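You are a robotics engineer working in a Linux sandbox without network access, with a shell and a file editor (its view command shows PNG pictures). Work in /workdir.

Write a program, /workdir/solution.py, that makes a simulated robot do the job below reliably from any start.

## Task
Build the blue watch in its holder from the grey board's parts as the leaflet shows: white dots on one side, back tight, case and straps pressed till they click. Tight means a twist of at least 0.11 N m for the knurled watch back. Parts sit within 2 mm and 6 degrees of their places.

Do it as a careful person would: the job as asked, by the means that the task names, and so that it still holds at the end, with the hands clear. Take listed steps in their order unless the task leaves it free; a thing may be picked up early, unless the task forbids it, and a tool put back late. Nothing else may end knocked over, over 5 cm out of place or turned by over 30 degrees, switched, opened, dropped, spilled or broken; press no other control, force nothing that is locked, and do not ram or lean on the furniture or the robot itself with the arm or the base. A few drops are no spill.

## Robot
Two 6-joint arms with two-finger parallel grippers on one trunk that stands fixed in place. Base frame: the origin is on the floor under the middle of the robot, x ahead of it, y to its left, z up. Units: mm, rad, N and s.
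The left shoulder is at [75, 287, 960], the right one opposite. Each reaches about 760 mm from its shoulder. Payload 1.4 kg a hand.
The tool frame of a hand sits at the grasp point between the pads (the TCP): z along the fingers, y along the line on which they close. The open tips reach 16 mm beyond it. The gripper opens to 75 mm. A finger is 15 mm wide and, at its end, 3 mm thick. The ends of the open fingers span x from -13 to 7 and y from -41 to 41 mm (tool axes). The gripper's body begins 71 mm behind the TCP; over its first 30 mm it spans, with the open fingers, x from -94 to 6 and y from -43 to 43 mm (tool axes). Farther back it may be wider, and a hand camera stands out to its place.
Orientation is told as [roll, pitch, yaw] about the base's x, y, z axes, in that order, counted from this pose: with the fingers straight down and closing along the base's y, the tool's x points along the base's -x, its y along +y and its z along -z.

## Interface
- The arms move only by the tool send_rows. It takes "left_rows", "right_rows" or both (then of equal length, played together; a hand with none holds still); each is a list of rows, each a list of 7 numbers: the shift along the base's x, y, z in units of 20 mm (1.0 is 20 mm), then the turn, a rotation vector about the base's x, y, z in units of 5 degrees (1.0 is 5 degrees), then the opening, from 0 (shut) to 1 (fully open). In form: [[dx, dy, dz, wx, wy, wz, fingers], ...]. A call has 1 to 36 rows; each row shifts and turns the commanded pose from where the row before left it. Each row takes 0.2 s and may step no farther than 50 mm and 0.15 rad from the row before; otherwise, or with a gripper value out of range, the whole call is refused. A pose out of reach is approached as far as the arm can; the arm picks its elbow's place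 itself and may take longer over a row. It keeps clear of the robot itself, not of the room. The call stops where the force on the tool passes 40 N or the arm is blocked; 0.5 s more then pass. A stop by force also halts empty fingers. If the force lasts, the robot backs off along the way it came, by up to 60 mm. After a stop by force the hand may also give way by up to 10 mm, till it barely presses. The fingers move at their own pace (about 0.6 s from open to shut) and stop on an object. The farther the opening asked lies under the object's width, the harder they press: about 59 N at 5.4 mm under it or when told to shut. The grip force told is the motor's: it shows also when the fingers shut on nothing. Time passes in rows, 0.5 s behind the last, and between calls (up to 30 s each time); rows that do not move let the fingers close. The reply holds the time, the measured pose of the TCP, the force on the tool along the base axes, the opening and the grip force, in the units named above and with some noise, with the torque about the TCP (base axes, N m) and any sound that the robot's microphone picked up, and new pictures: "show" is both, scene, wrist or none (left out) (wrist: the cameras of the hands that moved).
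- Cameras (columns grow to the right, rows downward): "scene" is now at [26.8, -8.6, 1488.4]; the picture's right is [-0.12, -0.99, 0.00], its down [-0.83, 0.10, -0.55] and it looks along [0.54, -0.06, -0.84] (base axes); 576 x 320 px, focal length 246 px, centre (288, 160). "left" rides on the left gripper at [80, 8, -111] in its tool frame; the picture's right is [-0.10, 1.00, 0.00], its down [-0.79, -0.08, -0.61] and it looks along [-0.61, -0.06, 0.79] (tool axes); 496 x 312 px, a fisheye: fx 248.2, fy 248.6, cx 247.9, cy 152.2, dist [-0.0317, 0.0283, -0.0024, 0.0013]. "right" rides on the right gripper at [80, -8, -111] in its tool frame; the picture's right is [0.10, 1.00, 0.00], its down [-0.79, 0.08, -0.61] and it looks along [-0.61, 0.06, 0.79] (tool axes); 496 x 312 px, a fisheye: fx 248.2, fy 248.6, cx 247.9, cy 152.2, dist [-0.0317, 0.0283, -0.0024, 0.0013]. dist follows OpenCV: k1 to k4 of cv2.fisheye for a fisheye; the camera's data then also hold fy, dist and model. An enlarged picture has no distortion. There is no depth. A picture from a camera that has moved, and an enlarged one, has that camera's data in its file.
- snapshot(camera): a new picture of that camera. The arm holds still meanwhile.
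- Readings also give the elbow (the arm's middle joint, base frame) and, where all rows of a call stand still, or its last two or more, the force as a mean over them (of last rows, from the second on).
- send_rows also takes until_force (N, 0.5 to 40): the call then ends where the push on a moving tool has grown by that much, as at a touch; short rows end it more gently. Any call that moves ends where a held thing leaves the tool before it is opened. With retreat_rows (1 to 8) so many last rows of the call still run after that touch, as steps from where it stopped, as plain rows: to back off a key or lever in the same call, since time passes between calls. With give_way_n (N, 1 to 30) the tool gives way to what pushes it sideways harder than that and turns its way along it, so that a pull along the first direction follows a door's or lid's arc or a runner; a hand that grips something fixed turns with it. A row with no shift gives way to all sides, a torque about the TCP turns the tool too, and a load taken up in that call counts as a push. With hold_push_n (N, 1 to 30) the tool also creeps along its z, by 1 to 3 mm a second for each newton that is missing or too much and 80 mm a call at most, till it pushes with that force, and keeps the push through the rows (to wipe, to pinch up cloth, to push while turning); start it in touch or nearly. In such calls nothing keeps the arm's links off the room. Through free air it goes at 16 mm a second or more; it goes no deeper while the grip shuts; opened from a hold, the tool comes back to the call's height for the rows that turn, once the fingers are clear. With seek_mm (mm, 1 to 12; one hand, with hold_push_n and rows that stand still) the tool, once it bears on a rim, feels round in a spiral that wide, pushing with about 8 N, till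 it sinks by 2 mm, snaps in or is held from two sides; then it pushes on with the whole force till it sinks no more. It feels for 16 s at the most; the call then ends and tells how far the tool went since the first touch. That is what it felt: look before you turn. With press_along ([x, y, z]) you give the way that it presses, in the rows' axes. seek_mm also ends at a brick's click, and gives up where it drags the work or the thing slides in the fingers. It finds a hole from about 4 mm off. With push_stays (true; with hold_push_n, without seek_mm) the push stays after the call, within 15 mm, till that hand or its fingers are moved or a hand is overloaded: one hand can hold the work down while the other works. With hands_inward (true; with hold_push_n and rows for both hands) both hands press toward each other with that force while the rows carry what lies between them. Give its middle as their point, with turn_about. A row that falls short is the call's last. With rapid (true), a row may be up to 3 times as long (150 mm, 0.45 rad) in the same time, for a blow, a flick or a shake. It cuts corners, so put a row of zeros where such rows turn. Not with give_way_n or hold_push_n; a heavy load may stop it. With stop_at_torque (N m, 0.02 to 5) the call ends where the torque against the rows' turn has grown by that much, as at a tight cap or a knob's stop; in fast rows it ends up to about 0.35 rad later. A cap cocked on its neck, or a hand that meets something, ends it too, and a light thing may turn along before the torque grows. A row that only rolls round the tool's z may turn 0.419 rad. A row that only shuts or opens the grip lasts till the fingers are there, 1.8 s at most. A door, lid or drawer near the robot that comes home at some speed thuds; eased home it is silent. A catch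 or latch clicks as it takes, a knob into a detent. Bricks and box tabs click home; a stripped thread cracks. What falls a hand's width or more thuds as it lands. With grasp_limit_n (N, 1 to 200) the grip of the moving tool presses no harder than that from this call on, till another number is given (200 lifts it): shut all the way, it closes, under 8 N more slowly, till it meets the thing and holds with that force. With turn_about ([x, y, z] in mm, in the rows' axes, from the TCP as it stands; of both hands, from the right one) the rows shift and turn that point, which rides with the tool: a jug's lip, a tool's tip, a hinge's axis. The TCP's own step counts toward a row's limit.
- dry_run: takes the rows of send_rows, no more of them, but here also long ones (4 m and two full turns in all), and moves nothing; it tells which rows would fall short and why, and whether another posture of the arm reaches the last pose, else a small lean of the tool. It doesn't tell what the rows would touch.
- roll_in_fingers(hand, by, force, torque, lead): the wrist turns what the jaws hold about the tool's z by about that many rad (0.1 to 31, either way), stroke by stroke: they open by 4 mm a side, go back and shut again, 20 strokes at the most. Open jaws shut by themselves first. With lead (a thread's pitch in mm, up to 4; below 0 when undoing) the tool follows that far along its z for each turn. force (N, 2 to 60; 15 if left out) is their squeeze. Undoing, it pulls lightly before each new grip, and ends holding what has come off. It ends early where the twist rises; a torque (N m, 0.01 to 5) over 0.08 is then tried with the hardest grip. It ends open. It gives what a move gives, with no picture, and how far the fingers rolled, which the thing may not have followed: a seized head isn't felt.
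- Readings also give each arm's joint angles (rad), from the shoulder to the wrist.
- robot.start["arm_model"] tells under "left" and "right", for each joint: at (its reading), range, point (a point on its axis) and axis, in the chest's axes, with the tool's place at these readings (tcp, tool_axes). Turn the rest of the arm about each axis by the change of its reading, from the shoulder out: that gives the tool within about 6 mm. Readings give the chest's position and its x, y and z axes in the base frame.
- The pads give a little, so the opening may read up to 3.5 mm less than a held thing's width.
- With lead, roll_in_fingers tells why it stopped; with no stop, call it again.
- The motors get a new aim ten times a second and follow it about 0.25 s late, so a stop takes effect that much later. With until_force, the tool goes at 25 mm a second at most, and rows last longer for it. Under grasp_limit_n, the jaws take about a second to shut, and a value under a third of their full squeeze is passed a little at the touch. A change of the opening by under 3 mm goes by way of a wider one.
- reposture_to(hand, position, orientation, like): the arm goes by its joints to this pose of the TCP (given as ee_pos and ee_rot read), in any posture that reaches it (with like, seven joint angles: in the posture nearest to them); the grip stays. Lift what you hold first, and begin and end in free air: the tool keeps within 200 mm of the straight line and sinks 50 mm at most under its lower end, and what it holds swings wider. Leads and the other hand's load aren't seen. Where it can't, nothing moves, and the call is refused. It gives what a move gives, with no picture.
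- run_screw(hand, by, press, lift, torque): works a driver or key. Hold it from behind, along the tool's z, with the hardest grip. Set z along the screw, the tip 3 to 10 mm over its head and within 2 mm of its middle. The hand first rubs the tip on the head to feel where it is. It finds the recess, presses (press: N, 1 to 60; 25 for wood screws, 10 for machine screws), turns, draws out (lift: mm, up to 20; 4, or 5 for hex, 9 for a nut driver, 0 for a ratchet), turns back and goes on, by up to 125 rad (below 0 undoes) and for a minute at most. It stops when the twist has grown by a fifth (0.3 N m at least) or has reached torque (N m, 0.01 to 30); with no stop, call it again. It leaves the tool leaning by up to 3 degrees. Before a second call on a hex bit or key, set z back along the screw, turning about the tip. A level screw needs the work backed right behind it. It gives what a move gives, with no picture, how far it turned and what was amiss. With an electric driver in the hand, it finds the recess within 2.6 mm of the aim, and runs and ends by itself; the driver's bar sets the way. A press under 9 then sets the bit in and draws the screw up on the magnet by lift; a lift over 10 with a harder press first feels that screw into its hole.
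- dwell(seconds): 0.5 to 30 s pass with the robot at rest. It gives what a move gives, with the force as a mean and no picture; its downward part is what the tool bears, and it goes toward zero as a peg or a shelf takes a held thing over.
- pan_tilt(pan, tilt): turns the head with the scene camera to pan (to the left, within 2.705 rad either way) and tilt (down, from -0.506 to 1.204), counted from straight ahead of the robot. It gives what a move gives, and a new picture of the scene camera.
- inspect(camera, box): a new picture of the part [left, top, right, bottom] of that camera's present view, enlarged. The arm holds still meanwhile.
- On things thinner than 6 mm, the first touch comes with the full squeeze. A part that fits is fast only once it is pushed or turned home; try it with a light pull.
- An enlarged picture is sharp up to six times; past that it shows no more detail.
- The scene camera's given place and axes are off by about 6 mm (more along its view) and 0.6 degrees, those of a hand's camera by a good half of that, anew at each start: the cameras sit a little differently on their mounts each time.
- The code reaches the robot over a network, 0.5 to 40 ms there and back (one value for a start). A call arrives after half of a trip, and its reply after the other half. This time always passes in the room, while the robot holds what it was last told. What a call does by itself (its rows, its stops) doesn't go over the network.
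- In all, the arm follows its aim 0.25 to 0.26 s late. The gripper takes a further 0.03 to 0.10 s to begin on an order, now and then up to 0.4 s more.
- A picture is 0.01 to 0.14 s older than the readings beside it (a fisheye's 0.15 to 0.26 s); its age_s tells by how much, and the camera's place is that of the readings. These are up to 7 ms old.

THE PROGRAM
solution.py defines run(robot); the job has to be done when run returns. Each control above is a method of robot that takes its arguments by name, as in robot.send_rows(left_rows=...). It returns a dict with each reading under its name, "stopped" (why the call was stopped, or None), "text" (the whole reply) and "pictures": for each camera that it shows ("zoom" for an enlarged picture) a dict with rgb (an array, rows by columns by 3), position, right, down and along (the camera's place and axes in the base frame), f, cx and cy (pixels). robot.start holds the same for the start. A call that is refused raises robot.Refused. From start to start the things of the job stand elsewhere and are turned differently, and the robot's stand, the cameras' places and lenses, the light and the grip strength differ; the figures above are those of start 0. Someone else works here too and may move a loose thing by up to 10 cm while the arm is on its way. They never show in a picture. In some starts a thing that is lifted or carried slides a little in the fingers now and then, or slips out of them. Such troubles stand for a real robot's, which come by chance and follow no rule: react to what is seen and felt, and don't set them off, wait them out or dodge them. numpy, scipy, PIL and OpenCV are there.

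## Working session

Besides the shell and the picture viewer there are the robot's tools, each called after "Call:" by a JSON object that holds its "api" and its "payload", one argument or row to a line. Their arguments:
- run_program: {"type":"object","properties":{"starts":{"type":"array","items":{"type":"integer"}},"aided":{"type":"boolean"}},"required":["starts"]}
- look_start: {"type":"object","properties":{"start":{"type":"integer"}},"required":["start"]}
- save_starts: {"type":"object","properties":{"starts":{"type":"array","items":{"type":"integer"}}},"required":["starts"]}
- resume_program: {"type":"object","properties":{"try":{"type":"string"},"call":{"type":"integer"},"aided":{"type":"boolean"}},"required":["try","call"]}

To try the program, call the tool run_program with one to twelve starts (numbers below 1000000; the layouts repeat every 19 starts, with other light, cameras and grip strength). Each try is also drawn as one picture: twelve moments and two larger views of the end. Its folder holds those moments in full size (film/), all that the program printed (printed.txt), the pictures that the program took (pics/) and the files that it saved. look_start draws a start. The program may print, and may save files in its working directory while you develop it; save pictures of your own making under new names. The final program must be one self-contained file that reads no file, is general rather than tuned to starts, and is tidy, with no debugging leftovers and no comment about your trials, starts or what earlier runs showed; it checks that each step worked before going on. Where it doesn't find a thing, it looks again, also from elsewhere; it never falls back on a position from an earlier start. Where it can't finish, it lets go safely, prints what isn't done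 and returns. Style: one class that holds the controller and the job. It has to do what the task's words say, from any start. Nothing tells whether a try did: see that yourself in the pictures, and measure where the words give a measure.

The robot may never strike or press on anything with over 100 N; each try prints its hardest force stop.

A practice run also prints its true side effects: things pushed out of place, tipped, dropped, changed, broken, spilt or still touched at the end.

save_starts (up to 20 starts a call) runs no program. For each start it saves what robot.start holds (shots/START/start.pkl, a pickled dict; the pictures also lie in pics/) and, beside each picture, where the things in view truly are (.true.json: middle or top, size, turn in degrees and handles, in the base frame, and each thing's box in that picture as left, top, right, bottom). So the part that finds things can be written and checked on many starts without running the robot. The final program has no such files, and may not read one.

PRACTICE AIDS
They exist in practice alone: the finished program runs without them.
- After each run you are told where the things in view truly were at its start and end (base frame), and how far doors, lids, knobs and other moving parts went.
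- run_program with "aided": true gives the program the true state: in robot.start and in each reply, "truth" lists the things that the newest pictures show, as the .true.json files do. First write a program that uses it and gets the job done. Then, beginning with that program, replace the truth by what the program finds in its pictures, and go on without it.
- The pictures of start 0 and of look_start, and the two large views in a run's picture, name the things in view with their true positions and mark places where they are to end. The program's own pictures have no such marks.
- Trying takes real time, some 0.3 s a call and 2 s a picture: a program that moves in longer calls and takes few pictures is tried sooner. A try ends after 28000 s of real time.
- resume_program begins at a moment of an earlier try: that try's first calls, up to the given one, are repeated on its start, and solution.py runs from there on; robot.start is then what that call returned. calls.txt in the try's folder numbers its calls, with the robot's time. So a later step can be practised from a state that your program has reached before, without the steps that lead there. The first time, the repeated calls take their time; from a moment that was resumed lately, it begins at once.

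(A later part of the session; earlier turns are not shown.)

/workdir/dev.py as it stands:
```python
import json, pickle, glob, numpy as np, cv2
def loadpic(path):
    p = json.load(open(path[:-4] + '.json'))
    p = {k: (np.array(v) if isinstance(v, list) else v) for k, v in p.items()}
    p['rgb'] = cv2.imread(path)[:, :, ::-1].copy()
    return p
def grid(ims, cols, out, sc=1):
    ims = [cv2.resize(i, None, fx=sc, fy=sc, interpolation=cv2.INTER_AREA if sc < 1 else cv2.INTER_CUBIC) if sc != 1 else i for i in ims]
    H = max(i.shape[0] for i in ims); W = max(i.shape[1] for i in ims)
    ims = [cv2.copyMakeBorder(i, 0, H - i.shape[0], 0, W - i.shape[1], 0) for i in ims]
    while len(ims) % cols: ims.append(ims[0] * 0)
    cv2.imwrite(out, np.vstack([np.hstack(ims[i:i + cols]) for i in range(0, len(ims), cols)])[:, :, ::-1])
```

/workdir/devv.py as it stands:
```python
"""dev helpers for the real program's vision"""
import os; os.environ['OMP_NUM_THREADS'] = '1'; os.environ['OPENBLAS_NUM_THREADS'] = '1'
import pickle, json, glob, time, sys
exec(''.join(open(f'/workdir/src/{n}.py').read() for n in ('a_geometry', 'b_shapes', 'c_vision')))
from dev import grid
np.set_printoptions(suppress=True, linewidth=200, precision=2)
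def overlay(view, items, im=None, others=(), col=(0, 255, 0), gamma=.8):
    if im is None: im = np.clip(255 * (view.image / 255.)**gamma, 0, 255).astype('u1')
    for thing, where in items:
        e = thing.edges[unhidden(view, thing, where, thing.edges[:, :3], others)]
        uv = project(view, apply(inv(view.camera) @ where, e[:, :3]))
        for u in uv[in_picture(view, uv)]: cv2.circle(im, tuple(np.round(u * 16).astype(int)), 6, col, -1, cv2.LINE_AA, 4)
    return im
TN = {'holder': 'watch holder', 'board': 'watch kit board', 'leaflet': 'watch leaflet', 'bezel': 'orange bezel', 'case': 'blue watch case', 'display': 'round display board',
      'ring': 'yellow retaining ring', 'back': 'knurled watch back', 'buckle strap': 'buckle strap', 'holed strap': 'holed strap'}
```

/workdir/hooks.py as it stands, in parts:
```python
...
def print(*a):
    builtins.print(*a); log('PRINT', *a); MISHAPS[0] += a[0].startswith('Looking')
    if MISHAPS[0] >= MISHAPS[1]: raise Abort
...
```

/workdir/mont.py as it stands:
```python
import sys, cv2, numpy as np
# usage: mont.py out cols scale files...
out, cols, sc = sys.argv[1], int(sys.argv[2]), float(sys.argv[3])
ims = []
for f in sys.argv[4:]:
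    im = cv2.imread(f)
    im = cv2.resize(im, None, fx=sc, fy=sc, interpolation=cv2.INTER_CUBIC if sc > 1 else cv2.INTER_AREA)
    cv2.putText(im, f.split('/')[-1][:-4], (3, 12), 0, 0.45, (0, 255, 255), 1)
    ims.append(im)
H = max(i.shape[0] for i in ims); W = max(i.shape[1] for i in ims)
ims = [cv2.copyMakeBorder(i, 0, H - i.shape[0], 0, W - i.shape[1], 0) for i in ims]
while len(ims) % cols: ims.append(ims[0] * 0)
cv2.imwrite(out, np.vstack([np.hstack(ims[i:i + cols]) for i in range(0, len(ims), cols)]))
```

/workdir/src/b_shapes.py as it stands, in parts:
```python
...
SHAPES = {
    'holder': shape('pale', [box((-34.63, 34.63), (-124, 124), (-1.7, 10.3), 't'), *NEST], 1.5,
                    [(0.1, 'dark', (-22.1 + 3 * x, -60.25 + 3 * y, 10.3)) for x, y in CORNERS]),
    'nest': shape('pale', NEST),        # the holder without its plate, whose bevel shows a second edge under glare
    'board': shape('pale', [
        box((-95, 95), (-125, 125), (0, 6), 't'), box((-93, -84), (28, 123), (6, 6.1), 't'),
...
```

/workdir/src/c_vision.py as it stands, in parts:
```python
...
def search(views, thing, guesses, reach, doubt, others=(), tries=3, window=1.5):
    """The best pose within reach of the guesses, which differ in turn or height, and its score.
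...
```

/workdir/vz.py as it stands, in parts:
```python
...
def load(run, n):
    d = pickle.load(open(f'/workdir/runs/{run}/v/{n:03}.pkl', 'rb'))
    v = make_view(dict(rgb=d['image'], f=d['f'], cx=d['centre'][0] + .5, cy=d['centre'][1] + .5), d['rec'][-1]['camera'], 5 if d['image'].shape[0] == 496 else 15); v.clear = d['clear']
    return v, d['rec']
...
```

View /workdir/tmp/m.jpg

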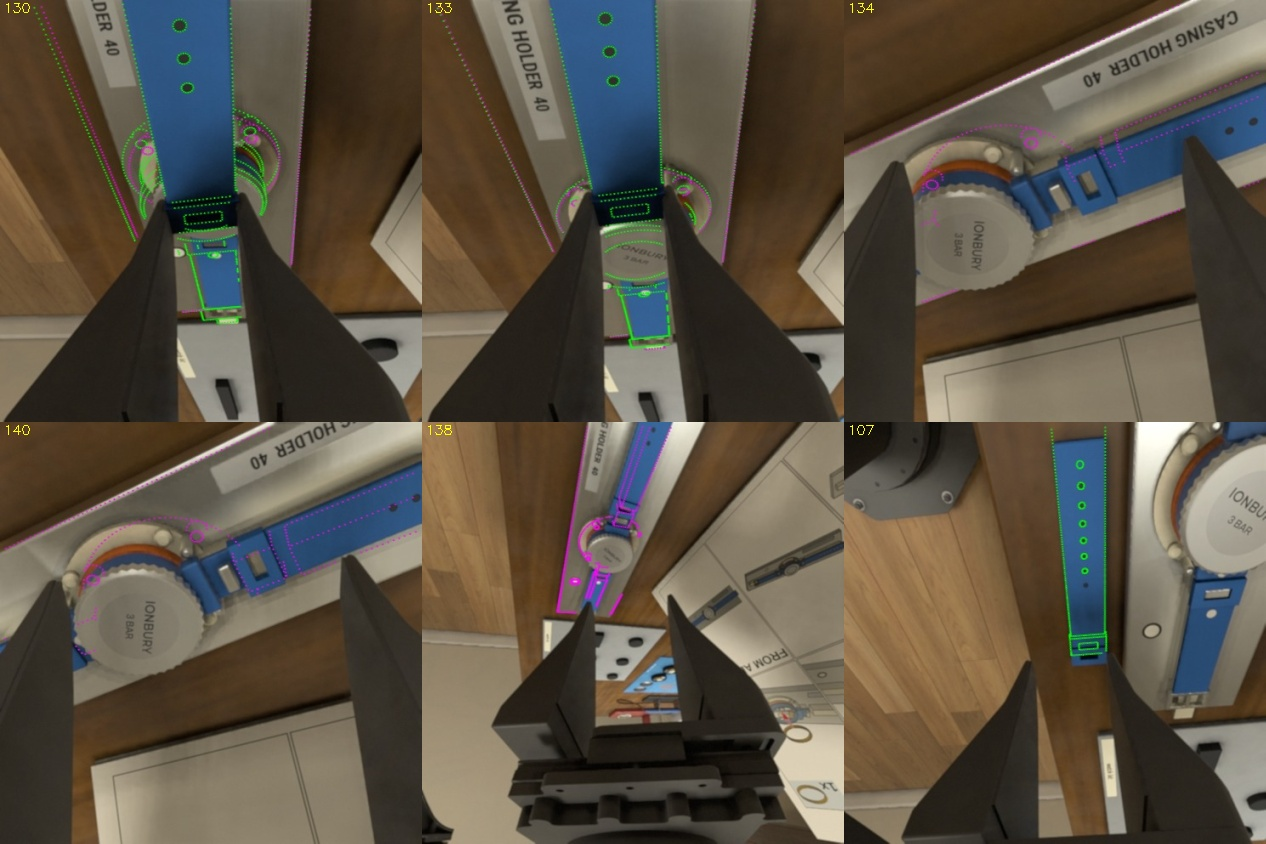

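```bash
cd /workdir && grep -n -B2 'errors' runs/051_start126/dev.txt | grep -v fingers | cut -c1-170 | head -8; grep 'errors' runs/051_start126/dev.txt | awk 'NR%2==1' | cut -c1-150; echo; for f in runs/0{46,49,50,51}_start*/dev.txt; do echo -n "$(echo $f | cut -d/ -f2): "; grep -A1 'search holder n=\(135\|[0-9]*\) r=40' $f | sed -E 's/.*score ([0-9.]+).*/\1/; s/ *errors (\[[^]]*\]).*/\1/' | tr -s ' \n' ' ' | sed 's/--//g' | cut -c1-230; echo; done | grep -v '^$'
```

```text
12-   [4] search holder n=135 r=40 score 2.17 [451.45  11.84 779.81] rpy[-0.7  3.8  5. ] moved [-24.82   3.02  -1.89] 11.3s
13:  errors [ 7.46 -5.1   1.03 -1.93  0.98 -5.47] mount [  78.6     7.36 -103.54]
--
16-   [5] search board n=135 r=40 score 2.11 [ 520.71 -267.62  788.44] rpy[ 0.5 -5.5 -1.3] moved [-4.07  3.53  8.44] 3.1s
17:  errors [38.93 -3.28 -2.04  5.59  0.86  3.31] mount [  85.65   -6.56 -110.94]
--
519-   [112] search holder n=135 r=40 score 1.80 [449.29  21.34 791.18] rpy[2.7 7.5 5.3] moved [-26.97  12.53   9.48] 6.4s
520:  errors [-13.57   4.82 -17.2   -6.87   0.08  -5.37] mount [  79.24    7.45 -104.55]
  errors [ 7.46 -5.1   1.03 -1.93  0.98 -5.47] mount [  78.6     7.36 -103.54]
  errors [-13.57   4.82 -17.2   -6.87   0.08  -5.37] mount [  79.24    7.45 -104.55]
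  errors [-20.25   8.97 -21.56  -8.28  -0.12  -5.47] mount [  78.72    7.41 -103.73]
  errors [ 51.26 -17.12  13.19   5.41  -0.55  -5.  ] mount [  79.01    7.44 -104.2 ]
  errors [ 49.48 -16.53  14.96   5.22  -0.36  -4.94] mount [  78.71    7.39 -103.71]
  errors [-19.36   9.3  -21.06  -8.19  -0.16  -5.43] mount [  78.56    7.4  -103.48]

046_start58: 2.15 [-12.25 -4.78 2.95 -4.3 0.31 4.14] 
046_start62: 2.17 [ 2.9 -10.53 -1.11 1.5 -0.47 0.17] 
046_start63: 2.13 [ 7.03 -2.87 -0.51 3.64 0.26 0.88] 
046_start64: 2.15 [10.22 3.54 0.5 0.63 0.91 1.49]  2.13 [10.32 3.28 0.67 0.76 0.98 1.53] 
046_start65: 2.15 [-1.41 -4.37 2.6 -1.76 0.05 4.6 ] 
046_start66: 2.15 [-4.14 0.63 2.09 -0.54 1.43 -1.24] 
046_start67: 2.14 [-1.14 13.77 -0.74 0.52 -1.61 3.95] 
046_start68: 2.11 [ 5.4 5.87 -0.93 1.36 -1.71 -0.18] 
046_start69: 2.15 [-13.64 -14.14 1.93 -1.76 1.62 -6.44]  2.16 [-13.98 -13.12 1.91 -1.91 1.49 -6.27] 
046_start73: 2.18 [-19.33 -18.42 1.16 -3.66 2.69 -2.44] 
046_start76: 2.16 [-6.87 -7.85 2.45 -1.12 0.45 -0.25] 
046_start79: 2.15 [ 1.41 12.99 -2.09 1.74 -1.93 4.5 ]  2.14 [ 3.04 12.87 -1.51 2.04 -2. 4.52] 
049_start100: 2.15 [ 2.41 3.5 -1.79 1.97 -0.79 1.05] 
049_start101: 2.15 [12.11 -6.7 -0.95 3.48 0.9 1.01] 
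049_start102: 2.16 [0.02 6.93 0.3 0.89 0.47 0.47] 
049_start103: 2.16 [-6.72 3.38 1.01 -1.98 -0.41 4.54]  2.18 [-7.58 4.36 2.03 -2.03 -0.42 4.59] 
049_start92: 2.13 [-12.18 -15.17 1.87 -3.13 2.83 -1.34]  2.14 [-12.39 -15.1 1.53 -3.24 2.83 -1.31] 
049_start93: 2.14 [-0.54 -7.18 0.76 -1.68 1.33 -0.41] 
049_start94: 2.13 [-3.36 11.36 -0.96 1.33 -0.96 3.82] 
049_start95: 2.15 [-19.38 -11.31 1.77 -1.3 1.18 -0.36] 
049_start96: 2.15 [-15.53 -3.15 3.14 -4.04 0.85 3.24] 
049_start97: 2.16 [10.27 -7.03 0.41 1.22 2.03 -0.45] 
049_start98: 2.16 [17.59 8.42 -1.21 2.26 -1.86 4.29] 
049_start99: 2.17 [-8.11 9.63 3.4 -4.59 -1.28 -0.74] 
050_start104: 2.14 [-5.08 6.62 1.77 -0.33 1.62 -0.86] 
050_start106: 2.18 [11.78 1.46 -0.56 1.07 -2.03 -0.16]  2.17 [11.4 1.33 -1.08 0.94 -2. -0.26] 
050_start109: 2.15 [-23.62 -12.25 3.1 -2.53 2.28 0.2 ] 
050_start112: 2.16 [ -1.89 -12.01 2.24 -1.09 1.58 -0.6 ] 
050_start113: 2.15 [-0.32 3.12 -1.19 0.88 -1.21 3.84] 
050_start115: 2.14 [-14.52 -1.7 2.86 -4.06 0.66 4.05]  2.08 [-13.91 -2.34 2.42 -3.91 0.67 4.04] 
051_start116: 2.15 [11.42 -3.85 1.07 1.58 2.06 0.12] 
051_start117: 2.18 [19.14 5.66 -0.87 2.22 -1.8 5.04] 
051_start118: 2.14 [-15.2 5.3 2.71 -4.51 -1.17 -0.48] 
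051_start119: 2.16 [ 7.46 -0.63 -1.95 1.29 -0.28 1.11] 
051_start120: 1.95 [15.03 2.62 -0.58 3.4 0.96 1.18]  1.94 [15.19 2.02 -1.23 3.36 0.98 1.18]  1.93 [16.11 1.43 -1.91 3.5 0.93 1.17] 
051_start121: 2.15 [ 0.78 -3.19 -0.88 0.83 0.25 1.08]  2.11 [ 0.19 -3.64 -1.03 0.74 0.45 1.19] 
051_start122: 2.10 [-6.44 -3.91 3.14 -1.68 0.32 4.61]  2.07 [-7.24 -3.43 2.94 -1.81 0.26 4.64] 
051_start123: 2.12 [ 2.78 3.12 1.57 -0.63 1.61 -0.4 ]  2.14 [ 2.86 3.44 2.13 -0.65 1.58 -0.48] 
051_start124: 2.19 [19.5 -0.57 -0.24 1.09 -1.22 3.71] 
051_start125: 2.14 [ 3.54 3.73 0.26 1.4 -1.36 0.61] 
051_start126: 2.17 [ 7.46 -5.1 1.03 -1.93 0.98 -5.47]  1.80 [-13.57 4.82 -17.2 -6.87 0.08 -5.37]  1.71 [-20.25 8.97 -21.56 -8.28 -0.12 -5.47]  1.71 [ 51.26 -17.12 13.19 5.41 -0.55 -5. ]  1.72 [ 49.48 -16.53 14.96 5.22 -0.36 -4.94]  1.70 [-19.36
051_start127: 2.17 [26.5 8.71 -0.04 1.36 -2.62 -0.75]  2.00 [25.05 7.8 -0.52 1.04 -2.53 -0.69] 
```

```bash
cd /workdir && d=runs/051_start126/v; e=runs/051_start122/v; n=$(grep -m1 'search holder n=135' runs/051_start126/dev.txt | sed -E 's/.*\[([0-9]+)\] search.*/\1/'); python3 mont.py tmp/m.jpg 3 0.85 $d/$(printf %03d $n).jpg $d/112.jpg $d/150.jpg $e/100.jpg $e/101.jpg $e/102.jpg
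```

```text
(no output)
```

View /workdir/tmp/m.jpg

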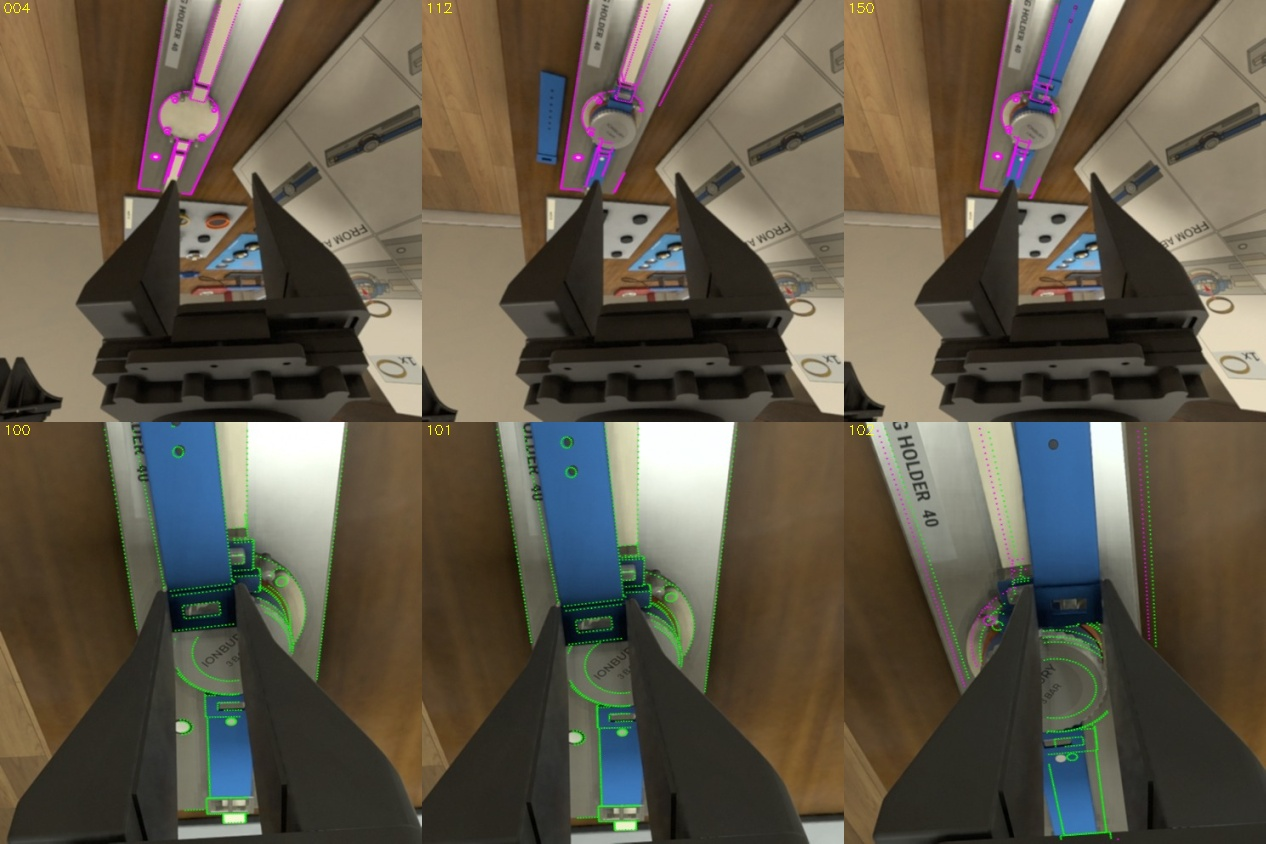

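```bash
cd /workdir && cat vz.py | head -40; awk '$1>=888 && $1<=918' runs/051_start122/joints.txt | cut -c1-170
```

```text
"""usage: vz.py run n [x0 y0 x1 y1 scale] : raw (gamma) and overlay side by side"""
from devv import *
def load(run, n):
    d = pickle.load(open(f'/workdir/runs/{run}/v/{n:03}.pkl', 'rb'))
    v = make_view(dict(rgb=d['image'], f=d['f'], cx=d['centre'][0] + .5, cy=d['centre'][1] + .5), d['rec'][-1]['camera'], 5 if d['image'].shape[0] == 496 else 15); v.clear = d['clear']
    return v, d['rec']
def big(view, items, box, sc, gamma=.55, others=()):
    x0, y0, x1, y1 = box
    im = np.clip(255 * (view.image / 255.)**gamma, 0, 255).astype('u1')[y0:y1, x0:x1]
    im = cv2.resize(im, None, fx=sc, fy=sc, interpolation=cv2.INTER_CUBIC)
    for k, (thing, where) in enumerate(items):
        e = thing.edges[unhidden(view, thing, where, thing.edges[:, :3], [o for j, o in enumerate(items) if j != k] + list(others))]
        uv = project(view, apply(inv(view.camera) @ where, e[:, :3]))
        for u in uv[in_picture(view, uv)]: cv2.circle(im, tuple(np.round(((u - (x0, y0) + .5) * sc - .5) * 16).astype(int)), 10, [(0, 255, 0), (255, 0, 255), (0, 255, 255), (255, 255, 0)][k % 4], -1, cv2.LINE_AA, 4)
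    return im
if __name__ == '__main__':
    run, n = sys.argv[1], int(sys.argv[2]); a = sys.argv[3:]
    v, rec = load(run, n)
    box = [int(x) for x in a[:4]] if a else [0, 0, v.image.shape[1], v.image.shape[0]]; sc = float(a[4]) if a else 1.4
    last = {r['name']: (SHAPES[r['name']], v.camera @ inv(r['camera']) @ r['where']) for r in rec}
    cv2.imwrite('/tmp/m.png', np.hstack([big(v, [], box, sc), big(v, list(last.values()), box, sc)])[:, :, ::-1])
888 l -1.6 -11.8 -7.0 3.8 -0.1 3.6 -1.0 -7.0 -11.0 9.0 0.0 2.0 0.5 0.7 -0.3 387.8 189.6 856.7
889 l -48.0 266.0 -416.3 147.0 -12.0 -3092.6 -44.0 274.0 -459.0 232.0 -20.0 -3075.0 -3.9 0.7 -0.9 455.7 243.7 866.2
890 l -2.5 -7.3 43.2 -83.3 4.9 -13.1 -2.0 0.0 39.0 -45.0 4.0 -4.0 -3.2 0.9 0.8 454.5 243.5 857.1
891 l 0.0 -3.2 0.0 -32.3 0.0 -11.8 -0.0 -2.0 1.0 -4.0 0.0 0.0 -2.6 -0.5 2.0 454.8 243.3 856.8
892 l 0.0 -3.4 0.0 -29.9 0.0 -12.3 4.0 0.0 2.0 -3.0 0.0 -2.0 -4.3 0.1 1.0 455.3 244.5 856.2
893 l 0.0 -5.3 0.0 -27.7 -11.6 -14.0 -4.0 0.0 7.0 -9.0 -4.0 -1.0 -3.8 -1.2 2.5 455.9 242.7 854.8
894 l 0.0 -7.8 0.0 -23.1 6.8 -9.2 -0.0 -3.0 7.0 -9.0 2.0 -2.0 -3.2 -0.6 1.9 456.0 242.9 854.3
895 l 0.0 -8.8 0.0 -21.4 0.0 -8.2 2.0 -5.0 7.0 -8.0 -3.0 -4.0 -3.9 -0.3 2.0 456.1 243.2 853.9
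896 l 0.0 0.0 -17.7 -1.5 0.0 -5.1 2.0 2.0 -3.0 0.0 -2.0 -3.0 -5.9 0.5 0.7 457.2 243.1 854.9
897 l 0.0 0.0 -13.1 -3.5 0.0 -3.8 -0.0 3.0 -9.0 0.0 -2.0 -7.0 -7.6 1.3 0.1 460.0 241.8 855.1
898 l 0.0 -5.4 0.0 -8.5 1.5 0.0 -0.0 0.0 -2.0 -6.0 -2.0 -2.0 -7.2 -0.5 2.3 461.8 241.2 855.6
899 l -2.7 33.5 46.8 -70.5 12.0 7.2 -4.0 0.0 40.0 -62.0 -5.0 7.0 -6.1 -0.8 2.8 463.4 238.8 845.3
900 l 0.0 18.7 0.0 -6.4 11.5 0.0 -3.0 17.0 -2.0 -7.0 0.0 0.0 -7.6 0.2 3.7 463.4 237.7 838.7
903 l 0.1 0.9 28.0 154.7 -37.2 52.5 -2.0 4.0 -1.0 8.0 -2.0 4.0 -1.7 0.0 0.2 461.0 236.5 838.1
904 l 0.0 -14.0 -20.9 35.0 -0.0 0.0 -2.0 0.0 -16.0 18.0 -1.0 0.0 -1.7 0.5 -0.9 461.4 235.8 841.6
905 l 1.0 -12.9 -8.0 18.9 1.0 1.0 -0.0 -7.0 -19.0 12.0 0.0 -11.0 0.1 -0.1 -0.2 466.1 235.1 848.8
906 l 1.9 52.3 26.0 -70.9 35.6 -78.7 4.0 17.0 23.0 -80.0 36.0 -80.0 -0.4 0.4 0.5 480.6 239.0 837.3
907 l 0.0 23.4 0.0 20.8 0.0 0.0 -0.0 20.0 -2.0 -6.0 7.0 -12.0 0.0 0.1 0.3 480.8 240.1 830.3
908 l 0.0 5.5 0.0 25.9 -2.8 16.5 -2.0 0.0 0.0 6.0 -1.0 2.0 0.3 0.7 0.7 479.7 240.0 829.9
909 l 0.0 4.9 0.0 21.8 -1.5 16.6 -0.0 7.0 -7.0 5.0 3.0 12.0 2.1 0.2 1.5 479.8 239.8 829.6
910 l 0.0 4.3 0.0 25.7 -1.5 0.0 -0.0 1.0 -2.0 2.0 0.0 -2.0 3.1 -0.3 1.9 479.5 240.5 829.2
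911 l 0.0 2.9 0.0 22.8 -3.5 7.2 2.0 2.0 -2.0 3.0 -2.0 0.0 2.4 -0.4 0.3 479.2 240.3 829.0
912 l 0.0 2.6 0.0 23.6 -2.3 0.0 -2.0 7.0 -10.0 11.0 2.0 0.0 3.8 -0.6 2.1 479.1 240.3 828.7
913 l 0.0 2.9 0.0 21.1 -1.9 8.0 -0.0 0.0 0.0 0.0 -2.0 0.0 4.0 -0.4 1.6 478.8 240.4 828.3
914 l 0.0 1.5 0.0 20.5 -1.8 7.8 -0.0 2.0 -4.0 3.0 2.0 2.0 3.5 -0.7 1.8 478.6 240.4 827.8
915 l 0.0 1.5 0.0 20.7 -1.8 5.8 -0.0 0.0 2.0 0.0 -2.0 0.0 4.4 -1.2 2.5 478.5 240.4 827.8
916 l 0.0 1.5 0.0 20.1 -1.5 6.0 -0.0 0.0 0.0 0.0 0.0 0.0 6.2 -1.4 2.5 478.3 240.5 827.7
917 l 0.0 1.5 0.0 19.5 -1.7 5.9 -0.0 2.0 0.0 0.0 0.0 0.0 6.8 -0.4 2.2 478.0 240.4 827.5
```

```bash
cd /workdir && for f in runs/0{49,51}_start*/dev.txt; do awk -v f=$(echo $f | cut -d/ -f2) '/^take left holed/{t=1} t&&/  held/{print f, $0; t=0}' $f; done | sed -E 's/ +/ /g; s/\[ /[/g' | cut -c1-190; cat > t67.py <<'E'
from vz import *
import sys
run='051_start126'
v0,r0=load(run,4); base=inv(r0[0]['camera'])@r0[0]['where']
for n in (112,138,144,150,156):
    v,rec=load(run,n); r=rec[0]; v.camera=r['camera']
    others=[(SHAPES[k],w) for k,w in r['others']]
    w0=v.camera@base
    w,s=search([v],SHAPES['holder'],[w0],10,(40,)*3+(6,)*3,others,1)
    print(n,'logged',round(r['score'],2),'from base',round(s,2),w[:3,3].round(1),Rotation.from_matrix(w[:3,:3]).as_euler('xyz',degrees=True).round(1))
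    for tries in (8,):
        w,s=search([v],SHAPES['holder'],r['guesses'],40,r['doubt'],others,tries); print('   tries',tries,round(s,2))
    known=r['guesses'][len(r['guesses'])//2]
    g=[w0@inv(known)@x for x in r['guesses']]
    w,s=search([v],SHAPES['holder'],g,40,r['doubt'],others,4); print('   centred',round(s,2),w[:3,3].round(1),Rotation.from_matrix(w[:3,:3]).as_euler('xyz',degrees=True).round(1))
E
cat devv.py | head; python3 t67.py
```

```text
049_start100 held [-0.75 0. 17.59] rpy[175.2 0. -89.8] w 18.7 50.8 tool [384.66 -41.22 863.48] rpy[0.2 -5. -89.6] true (885, [392.0, 4.0, 845.0], -90.0, 0)
049_start101 held [-2.05 0. 16.46] rpy[179.6 0.1 -90.2] w 19.1 54.9 tool [343.1 -63.83 863.49] rpy[0.2 -0.6 -89.6] true (779, [343.0, -14.0, 848.0], -90.0, 1)
049_start102 held [-1.08 0. 18.94] rpy[-179.9 1.1 -89.7] w 18.8 51.8 tool [396.66 -5.69 864.52] rpy[1.1 0.1 -88.8] true (862, [397.0, 36.0, 845.0], -88.0, 1)
049_start103 held [-2.43 0. 17.23] rpy[179.6 0.1 -90.1] w 19.1 49.9 tool [394.32 185. 859.06] rpy[0.1 -0.4 90.5] true (917, [393.0, 140.0, 845.0], 90.0, 0)
049_start92 held [-2.02 0. 16.74] rpy[180. -0.3 -89.8] w 19.1 50.1 tool [343.35 -61.27 863.77] rpy[-0.2 -0.2 -88.6] true (948, [335.0, -10.0, 847.0], -90.0, 1)
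049_start93 held [-1.74 0. 19.99] rpy[-179.9 0.4 -89.9] w 19.2 54.4 tool [357.35 154.09 858.91] rpy[0.4 4. 92. ] true (696, [353.0, 113.0, 843.0], 93.0, 0)
049_start94 held [-1.94 0. 16.87] rpy[179.8 0.7 -89.6] w 19.0 51.3 tool [334.89 182.99 856.73] rpy[1.2 -0.4 90.8] true (732, [340.0, 133.0, 842.0], 89.0, 0)
049_start95 held [-1.78 0. 16.7 ] rpy[179.9 0.2 -90.1] w 19.0 59.4 tool [380.93 165.04 858.96] rpy[0.2 -0.1 90.6] true (906, [393.0, 128.0, 847.0], 90.0, 1)
049_start96 held [-2.11 0. 18.2 ] rpy[-179.9 0.6 -89.9] w 19.0 52.6 tool [342.49 164.24 855.48] rpy[0.8 -0. 91. ] true (865, [340.0, 124.0, 841.0], 91.0, 0)
049_start97 held [-1.06 0. 17.45] rpy[180. 0.4 -90.1] w 17.9 50.8 tool [357.61 235.62 857.2 ] rpy[0.6 -0. 91.4] true (829, [351.0, 205.0, 843.0], 91.0, 0)
049_start97 held [-2.53 0. 16.27] rpy[179.6 -0.2 -90.2] w 18.6 51.8 tool [417.15 181.17 856.96] rpy[-0.5 -0.6 -90.6] true (948, [409.0, 225.0, 830.0], -90.0, 15)
049_start98 held [-1.97 0. 16.19] rpy[179.7 0.5 -90.1] w 18.7 52.1 tool [402.06 -17.23 864.65] rpy[0.6 -0.4 -89.7] true (837, [396.0, 28.0, 847.0], -89.0, 0)
049_start99 held [-2.24 0. 17.46] rpy[179.8 0.4 -89.9] w 18.9 56.9 tool [443.82 52.91 862.95] rpy[0.3 -0.2 15.2] true (857, [387.0, 37.0, 846.0], 15.0, 0)
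051_start116 held [-1.54 0. 17.19] rpy[179.5 0.7 -90.3] w 19.1 50.9 tool [348.11 191.09 859.08] rpy[0.8 -0.9 89.8] true (789, [340.0, 146.0, 844.0], 89.0, 1)
051_start117 held [-0.66 0. 18.71] rpy[179.8 1.1 -89.9] w 19.0 51.9 tool [402.09 -16.87 859.5 ] rpy[0.8 0.2 -89.1] true (959, [393.0, 31.0, 841.0], -90.0, 0)
051_start118 held [1.36 0. 17.94] rpy[169.7 0.5 -89.9] w 18.9 57.0 tool [457.64 42.59 861.78] rpy[0.9 -10.1 0.7] true (827, [408.0, 43.0, 844.0], 1.0, 0)
051_start119 held [0.64 0. 16.78] rpy[174.6 0.3 -89.7] w 19.1 51.2 tool [392.8 -47.41 865.45] rpy[0.4 -5.7 -89.6] true (903, [392.0, 3.0, 848.0], -91.0, 2)
051_start120 held [-0.3 0. 16.51] rpy[179.5 -0.3 -89.8] w 19.2 55.0 tool [346.43 -68.3 872.3 ] rpy[0.1 -1.3 -89.8] true (973, [342.0, -26.0, 857.0], -91.0, 2)
051_start121 held [47.89 0. 5.86] rpy[-164.7 0.1 89.9] w 17.8 52.0 tool [407.06 60.1 866.03] rpy[-0.5 -15.6 89.1] true (919, [405.0, 67.0, 845.0], -91.0, 0)
051_start121 held [-1.97 0. 16.52] rpy[179.7 -0.2 -89.7] w 19.0 52.2 tool [390.56 -4.6 862.29] rpy[-0.3 -0.1 -89.9] true (1057, [394.0, 50.0, 845.0], -89.0, 0)
051_start122 held [-1.79 0. 17.52] rpy[179.7 -0.2 -89.9] w 19.0 49.9 tool [393.16 185.51 858.98] rpy[0.2 -0.4 90. ] true (888, [391.0, 152.0, 820.0], 90.0, 27)
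051_start122 held [-2.01 0. 18.19] rpy[179.4 0.5 -90.1] w 19.0 49.8 tool [403.81 98.98 857.97] rpy[0.1 -0.3 -92.3] true (974, [405.0, 150.0, 840.0], -92.0, 0)
051_start123 held [-0.41 0. 17.64] rpy[175.7 0.1 -89.8] w 19.0 57.9 tool [401.37 -23.93 862.31] rpy[0.2 -4.5 -89. ] true (1005, [394.0, 15.0, 845.0], -90.0, 0)
051_start124 held [-3.05 0. 17.39] rpy[-179.9 0. -89.8] w 19.3 56.3 tool [351.53 -60.11 865.23] rpy[0. -0. -89.] true (827, [339.0, -10.0, 847.0], -90.0, 0)
051_start125 held [-2.23 0. 17.15] rpy[179.6 -0.8 -89.9] w 19.1 50.0 tool [393.98 25.77 862.31] rpy[-0.6 -0.6 -89.1] true (801, [398.0, 69.0, 848.0], -91.0, 1)
051_start126 held [44.21 0. 15.25] rpy[-175.6 0.1 89.8] w 17.5 60.2 tool [418.62 -27.31 863.82] rpy[-0.3 -4.6 88.9] true (1050, [406.0, -22.0, 845.0], -91.0, 1)
051_start126 held [3.92 0. 17.94] rpy[159. 0.2 -90. ] w 18.8 60.3 tool [403.8 -47.53 861.54] rpy[4. -25.2 -91.2] true (1181, [397.0, 6.0, 860.0], -91.0, 3)
051_start127 held [1.8 0. 18.02] rpy[165.6 0. -90.2] w 19.0 50.5 tool [488.87 6.89 864.25] rpy[0.3 -14.5 -0.2] true (1019, [426.0, 13.0, 845.0], -1.0, 0)
"""dev helpers for the real program's vision"""
import os; os.environ['OMP_NUM_THREADS'] = '1'; os.environ['OPENBLAS_NUM_THREADS'] = '1'
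import pickle, json, glob, time, sys
exec(''.join(open(f'/workdir/src/{n}.py').read() for n in ('a_geometry', 'b_shapes', 'c_vision')))
from dev import grid
np.set_printoptions(suppress=True, linewidth=200, precision=2)
def overlay(view, items, im=None, others=(), col=(0, 255, 0), gamma=.8):
    if im is None: im = np.clip(255 * (view.image / 255.)**gamma, 0, 255).astype('u1')
    for thing, where in items:
        e = thing.edges[unhidden(view, thing, where, thing.edges[:, :3], others)]
112 logged 1.8 from base 1.9 [450.8  12.9 780.7] [-0.7  4.2  5. ]
   tries 8 1.8
   centred 1.9 [450.8  12.9 780.7] [-0.7  4.2  5. ]
138 logged 1.71 from base 1.72 [451.9  10.8 778.8] [-0.8  2.5  4.9]
   tries 8 1.71
   centred 1.61 [454.    6.1 777.8] [ 1.  -9.   4.7]
144 logged 1.71 from base 1.71 [451.7  11.9 779.6] [-0.7  2.8  5. ]
   tries 8 1.71
   centred 1.71 [451.7  11.8 779.5] [-0.8  2.7  5. ]
150 logged 1.72 from base 1.71 [451.9  11.3 778.8] [-0.7  2.6  4.9]
   tries 8 1.72
   centred 1.72 [453.6   5.2 771.3] [-3.3 -3.1  5. ]
156 logged 1.7 from base 1.72 [451.4  10.3 778. ] [-1.   2.5  4.9]
   tries 8 1.7
   centred 1.7 [452.8   5.6 772.4] [-3.1 -3.5  5. ]
```

```bash
cd /workdir && wc -l src/*.py && grep -n "def " src/d_job.py
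```

```text
  116 src/a_geometry.py
  169 src/b_shapes.py
  250 src/c_vision.py
  905 src/d_job.py
 1440 total
4:def part(kind, width, tips, home, seat, entry, play, proud=0.0, press=None, grip=0.0, middle=0.0,
56:def hand_points(width):
63:def grasp(name, along, turn, lean):
70:def best_change(miss, slopes):
86:    def __init__(self, robot):
107:    def call(self, control, **arguments):
117:    def reading(self, hand):
124:    def joints(self, hand):
127:    def joints_for(self, hand, tool):
130:    def tool(self, hand, q=None):
134:    def push(self, hand):
138:    def touching(self, hand):
141:    def correct(self, hand, change):
147:    def send(self, hand, steps, **feeling):
162:    def follow(self, hand, path, pace=25.0, still=2, **feeling):
176:    def move(self, hand, goal, pace=25.0, still=2):
179:    def relax(self, hand):
184:    def rise(self, hand, height):
193:    def travel(self, hand, goal):
209:    def clear_of_leaflet(self, tool):
217:    def settle(self, hand, goal, sideways, upright, degrees=1.5, point=(0, 0, 16), above=0.0, floor=0.0, tries=25):
248:    def set_fingers(self, hand, opening, rows=3, **feeling):
252:    def park(self, hand):
259:    def scene_view(self, centre, width):
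269:    def hand_view(self, hand, centre, radius, masked=True, gloom=IN_SHADE):
284:    def seat(self, name):
288:    def things(self, without=()):
293:    def hiding(self, where, *names):
301:    def find_plate(self, name, view, centre):
312:    def survey(self):
337:    def ground(self, place):
345:    def align(self, hand, view, known, where):
350:    def register(self, hand, view, reach, turn=0):
361:    def register_closely(self, view, reach):
370:    def register_past_strap(self, name, view, reach):
384:    def overlook(self, hand):
390:    def calibrate(self, hand):
409:    def table_views(self):
420:    def spot_near(self, name, view, guess, reach):
426:    def spot_on_rests(self):
434:    def spot(self, name):
452:    def see(self, hand, name, reach):
475:    def see_held(self, view):
489:    def see_watch(self, name, reach):
504:    def see_case(self, view, closed):
516:    def strain(self, hand, tools):
527:    def clearance(self, points, without):
536:    def crowding(self, name, tools):
543:    def at_seat(self, name, turns):
549:    def grasps(self, hand, name):
559:    def relays(self, name):
575:    def plan(self, hand, name):
591:    def grip(self, hand, name, goal, halts=()):
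607:    def take(self, hand, name):
639:    def let_go(self, hand, name):
643:    def put_down(self):
665:    def fetch(self, name):
682:    def entry(self):
690:    def aim(self, name):
715:    def drop_in(self, name):
730:    def examine(self, name):
753:    def in_seat(self, name, where, fastened, count):
762:    def bear_down(self, name, tool, force):
776:    def press(self, name, height, force):
783:    def pinch(self, where):
793:    def nudge(self, name, where, force):
807:    def stroke(self):
829:    def screw(self):
835:    def mount(self, name):
866:    def take_stock(self):
878:    def withdraw(self):
890:    def build(self):
904:def run(robot):
```

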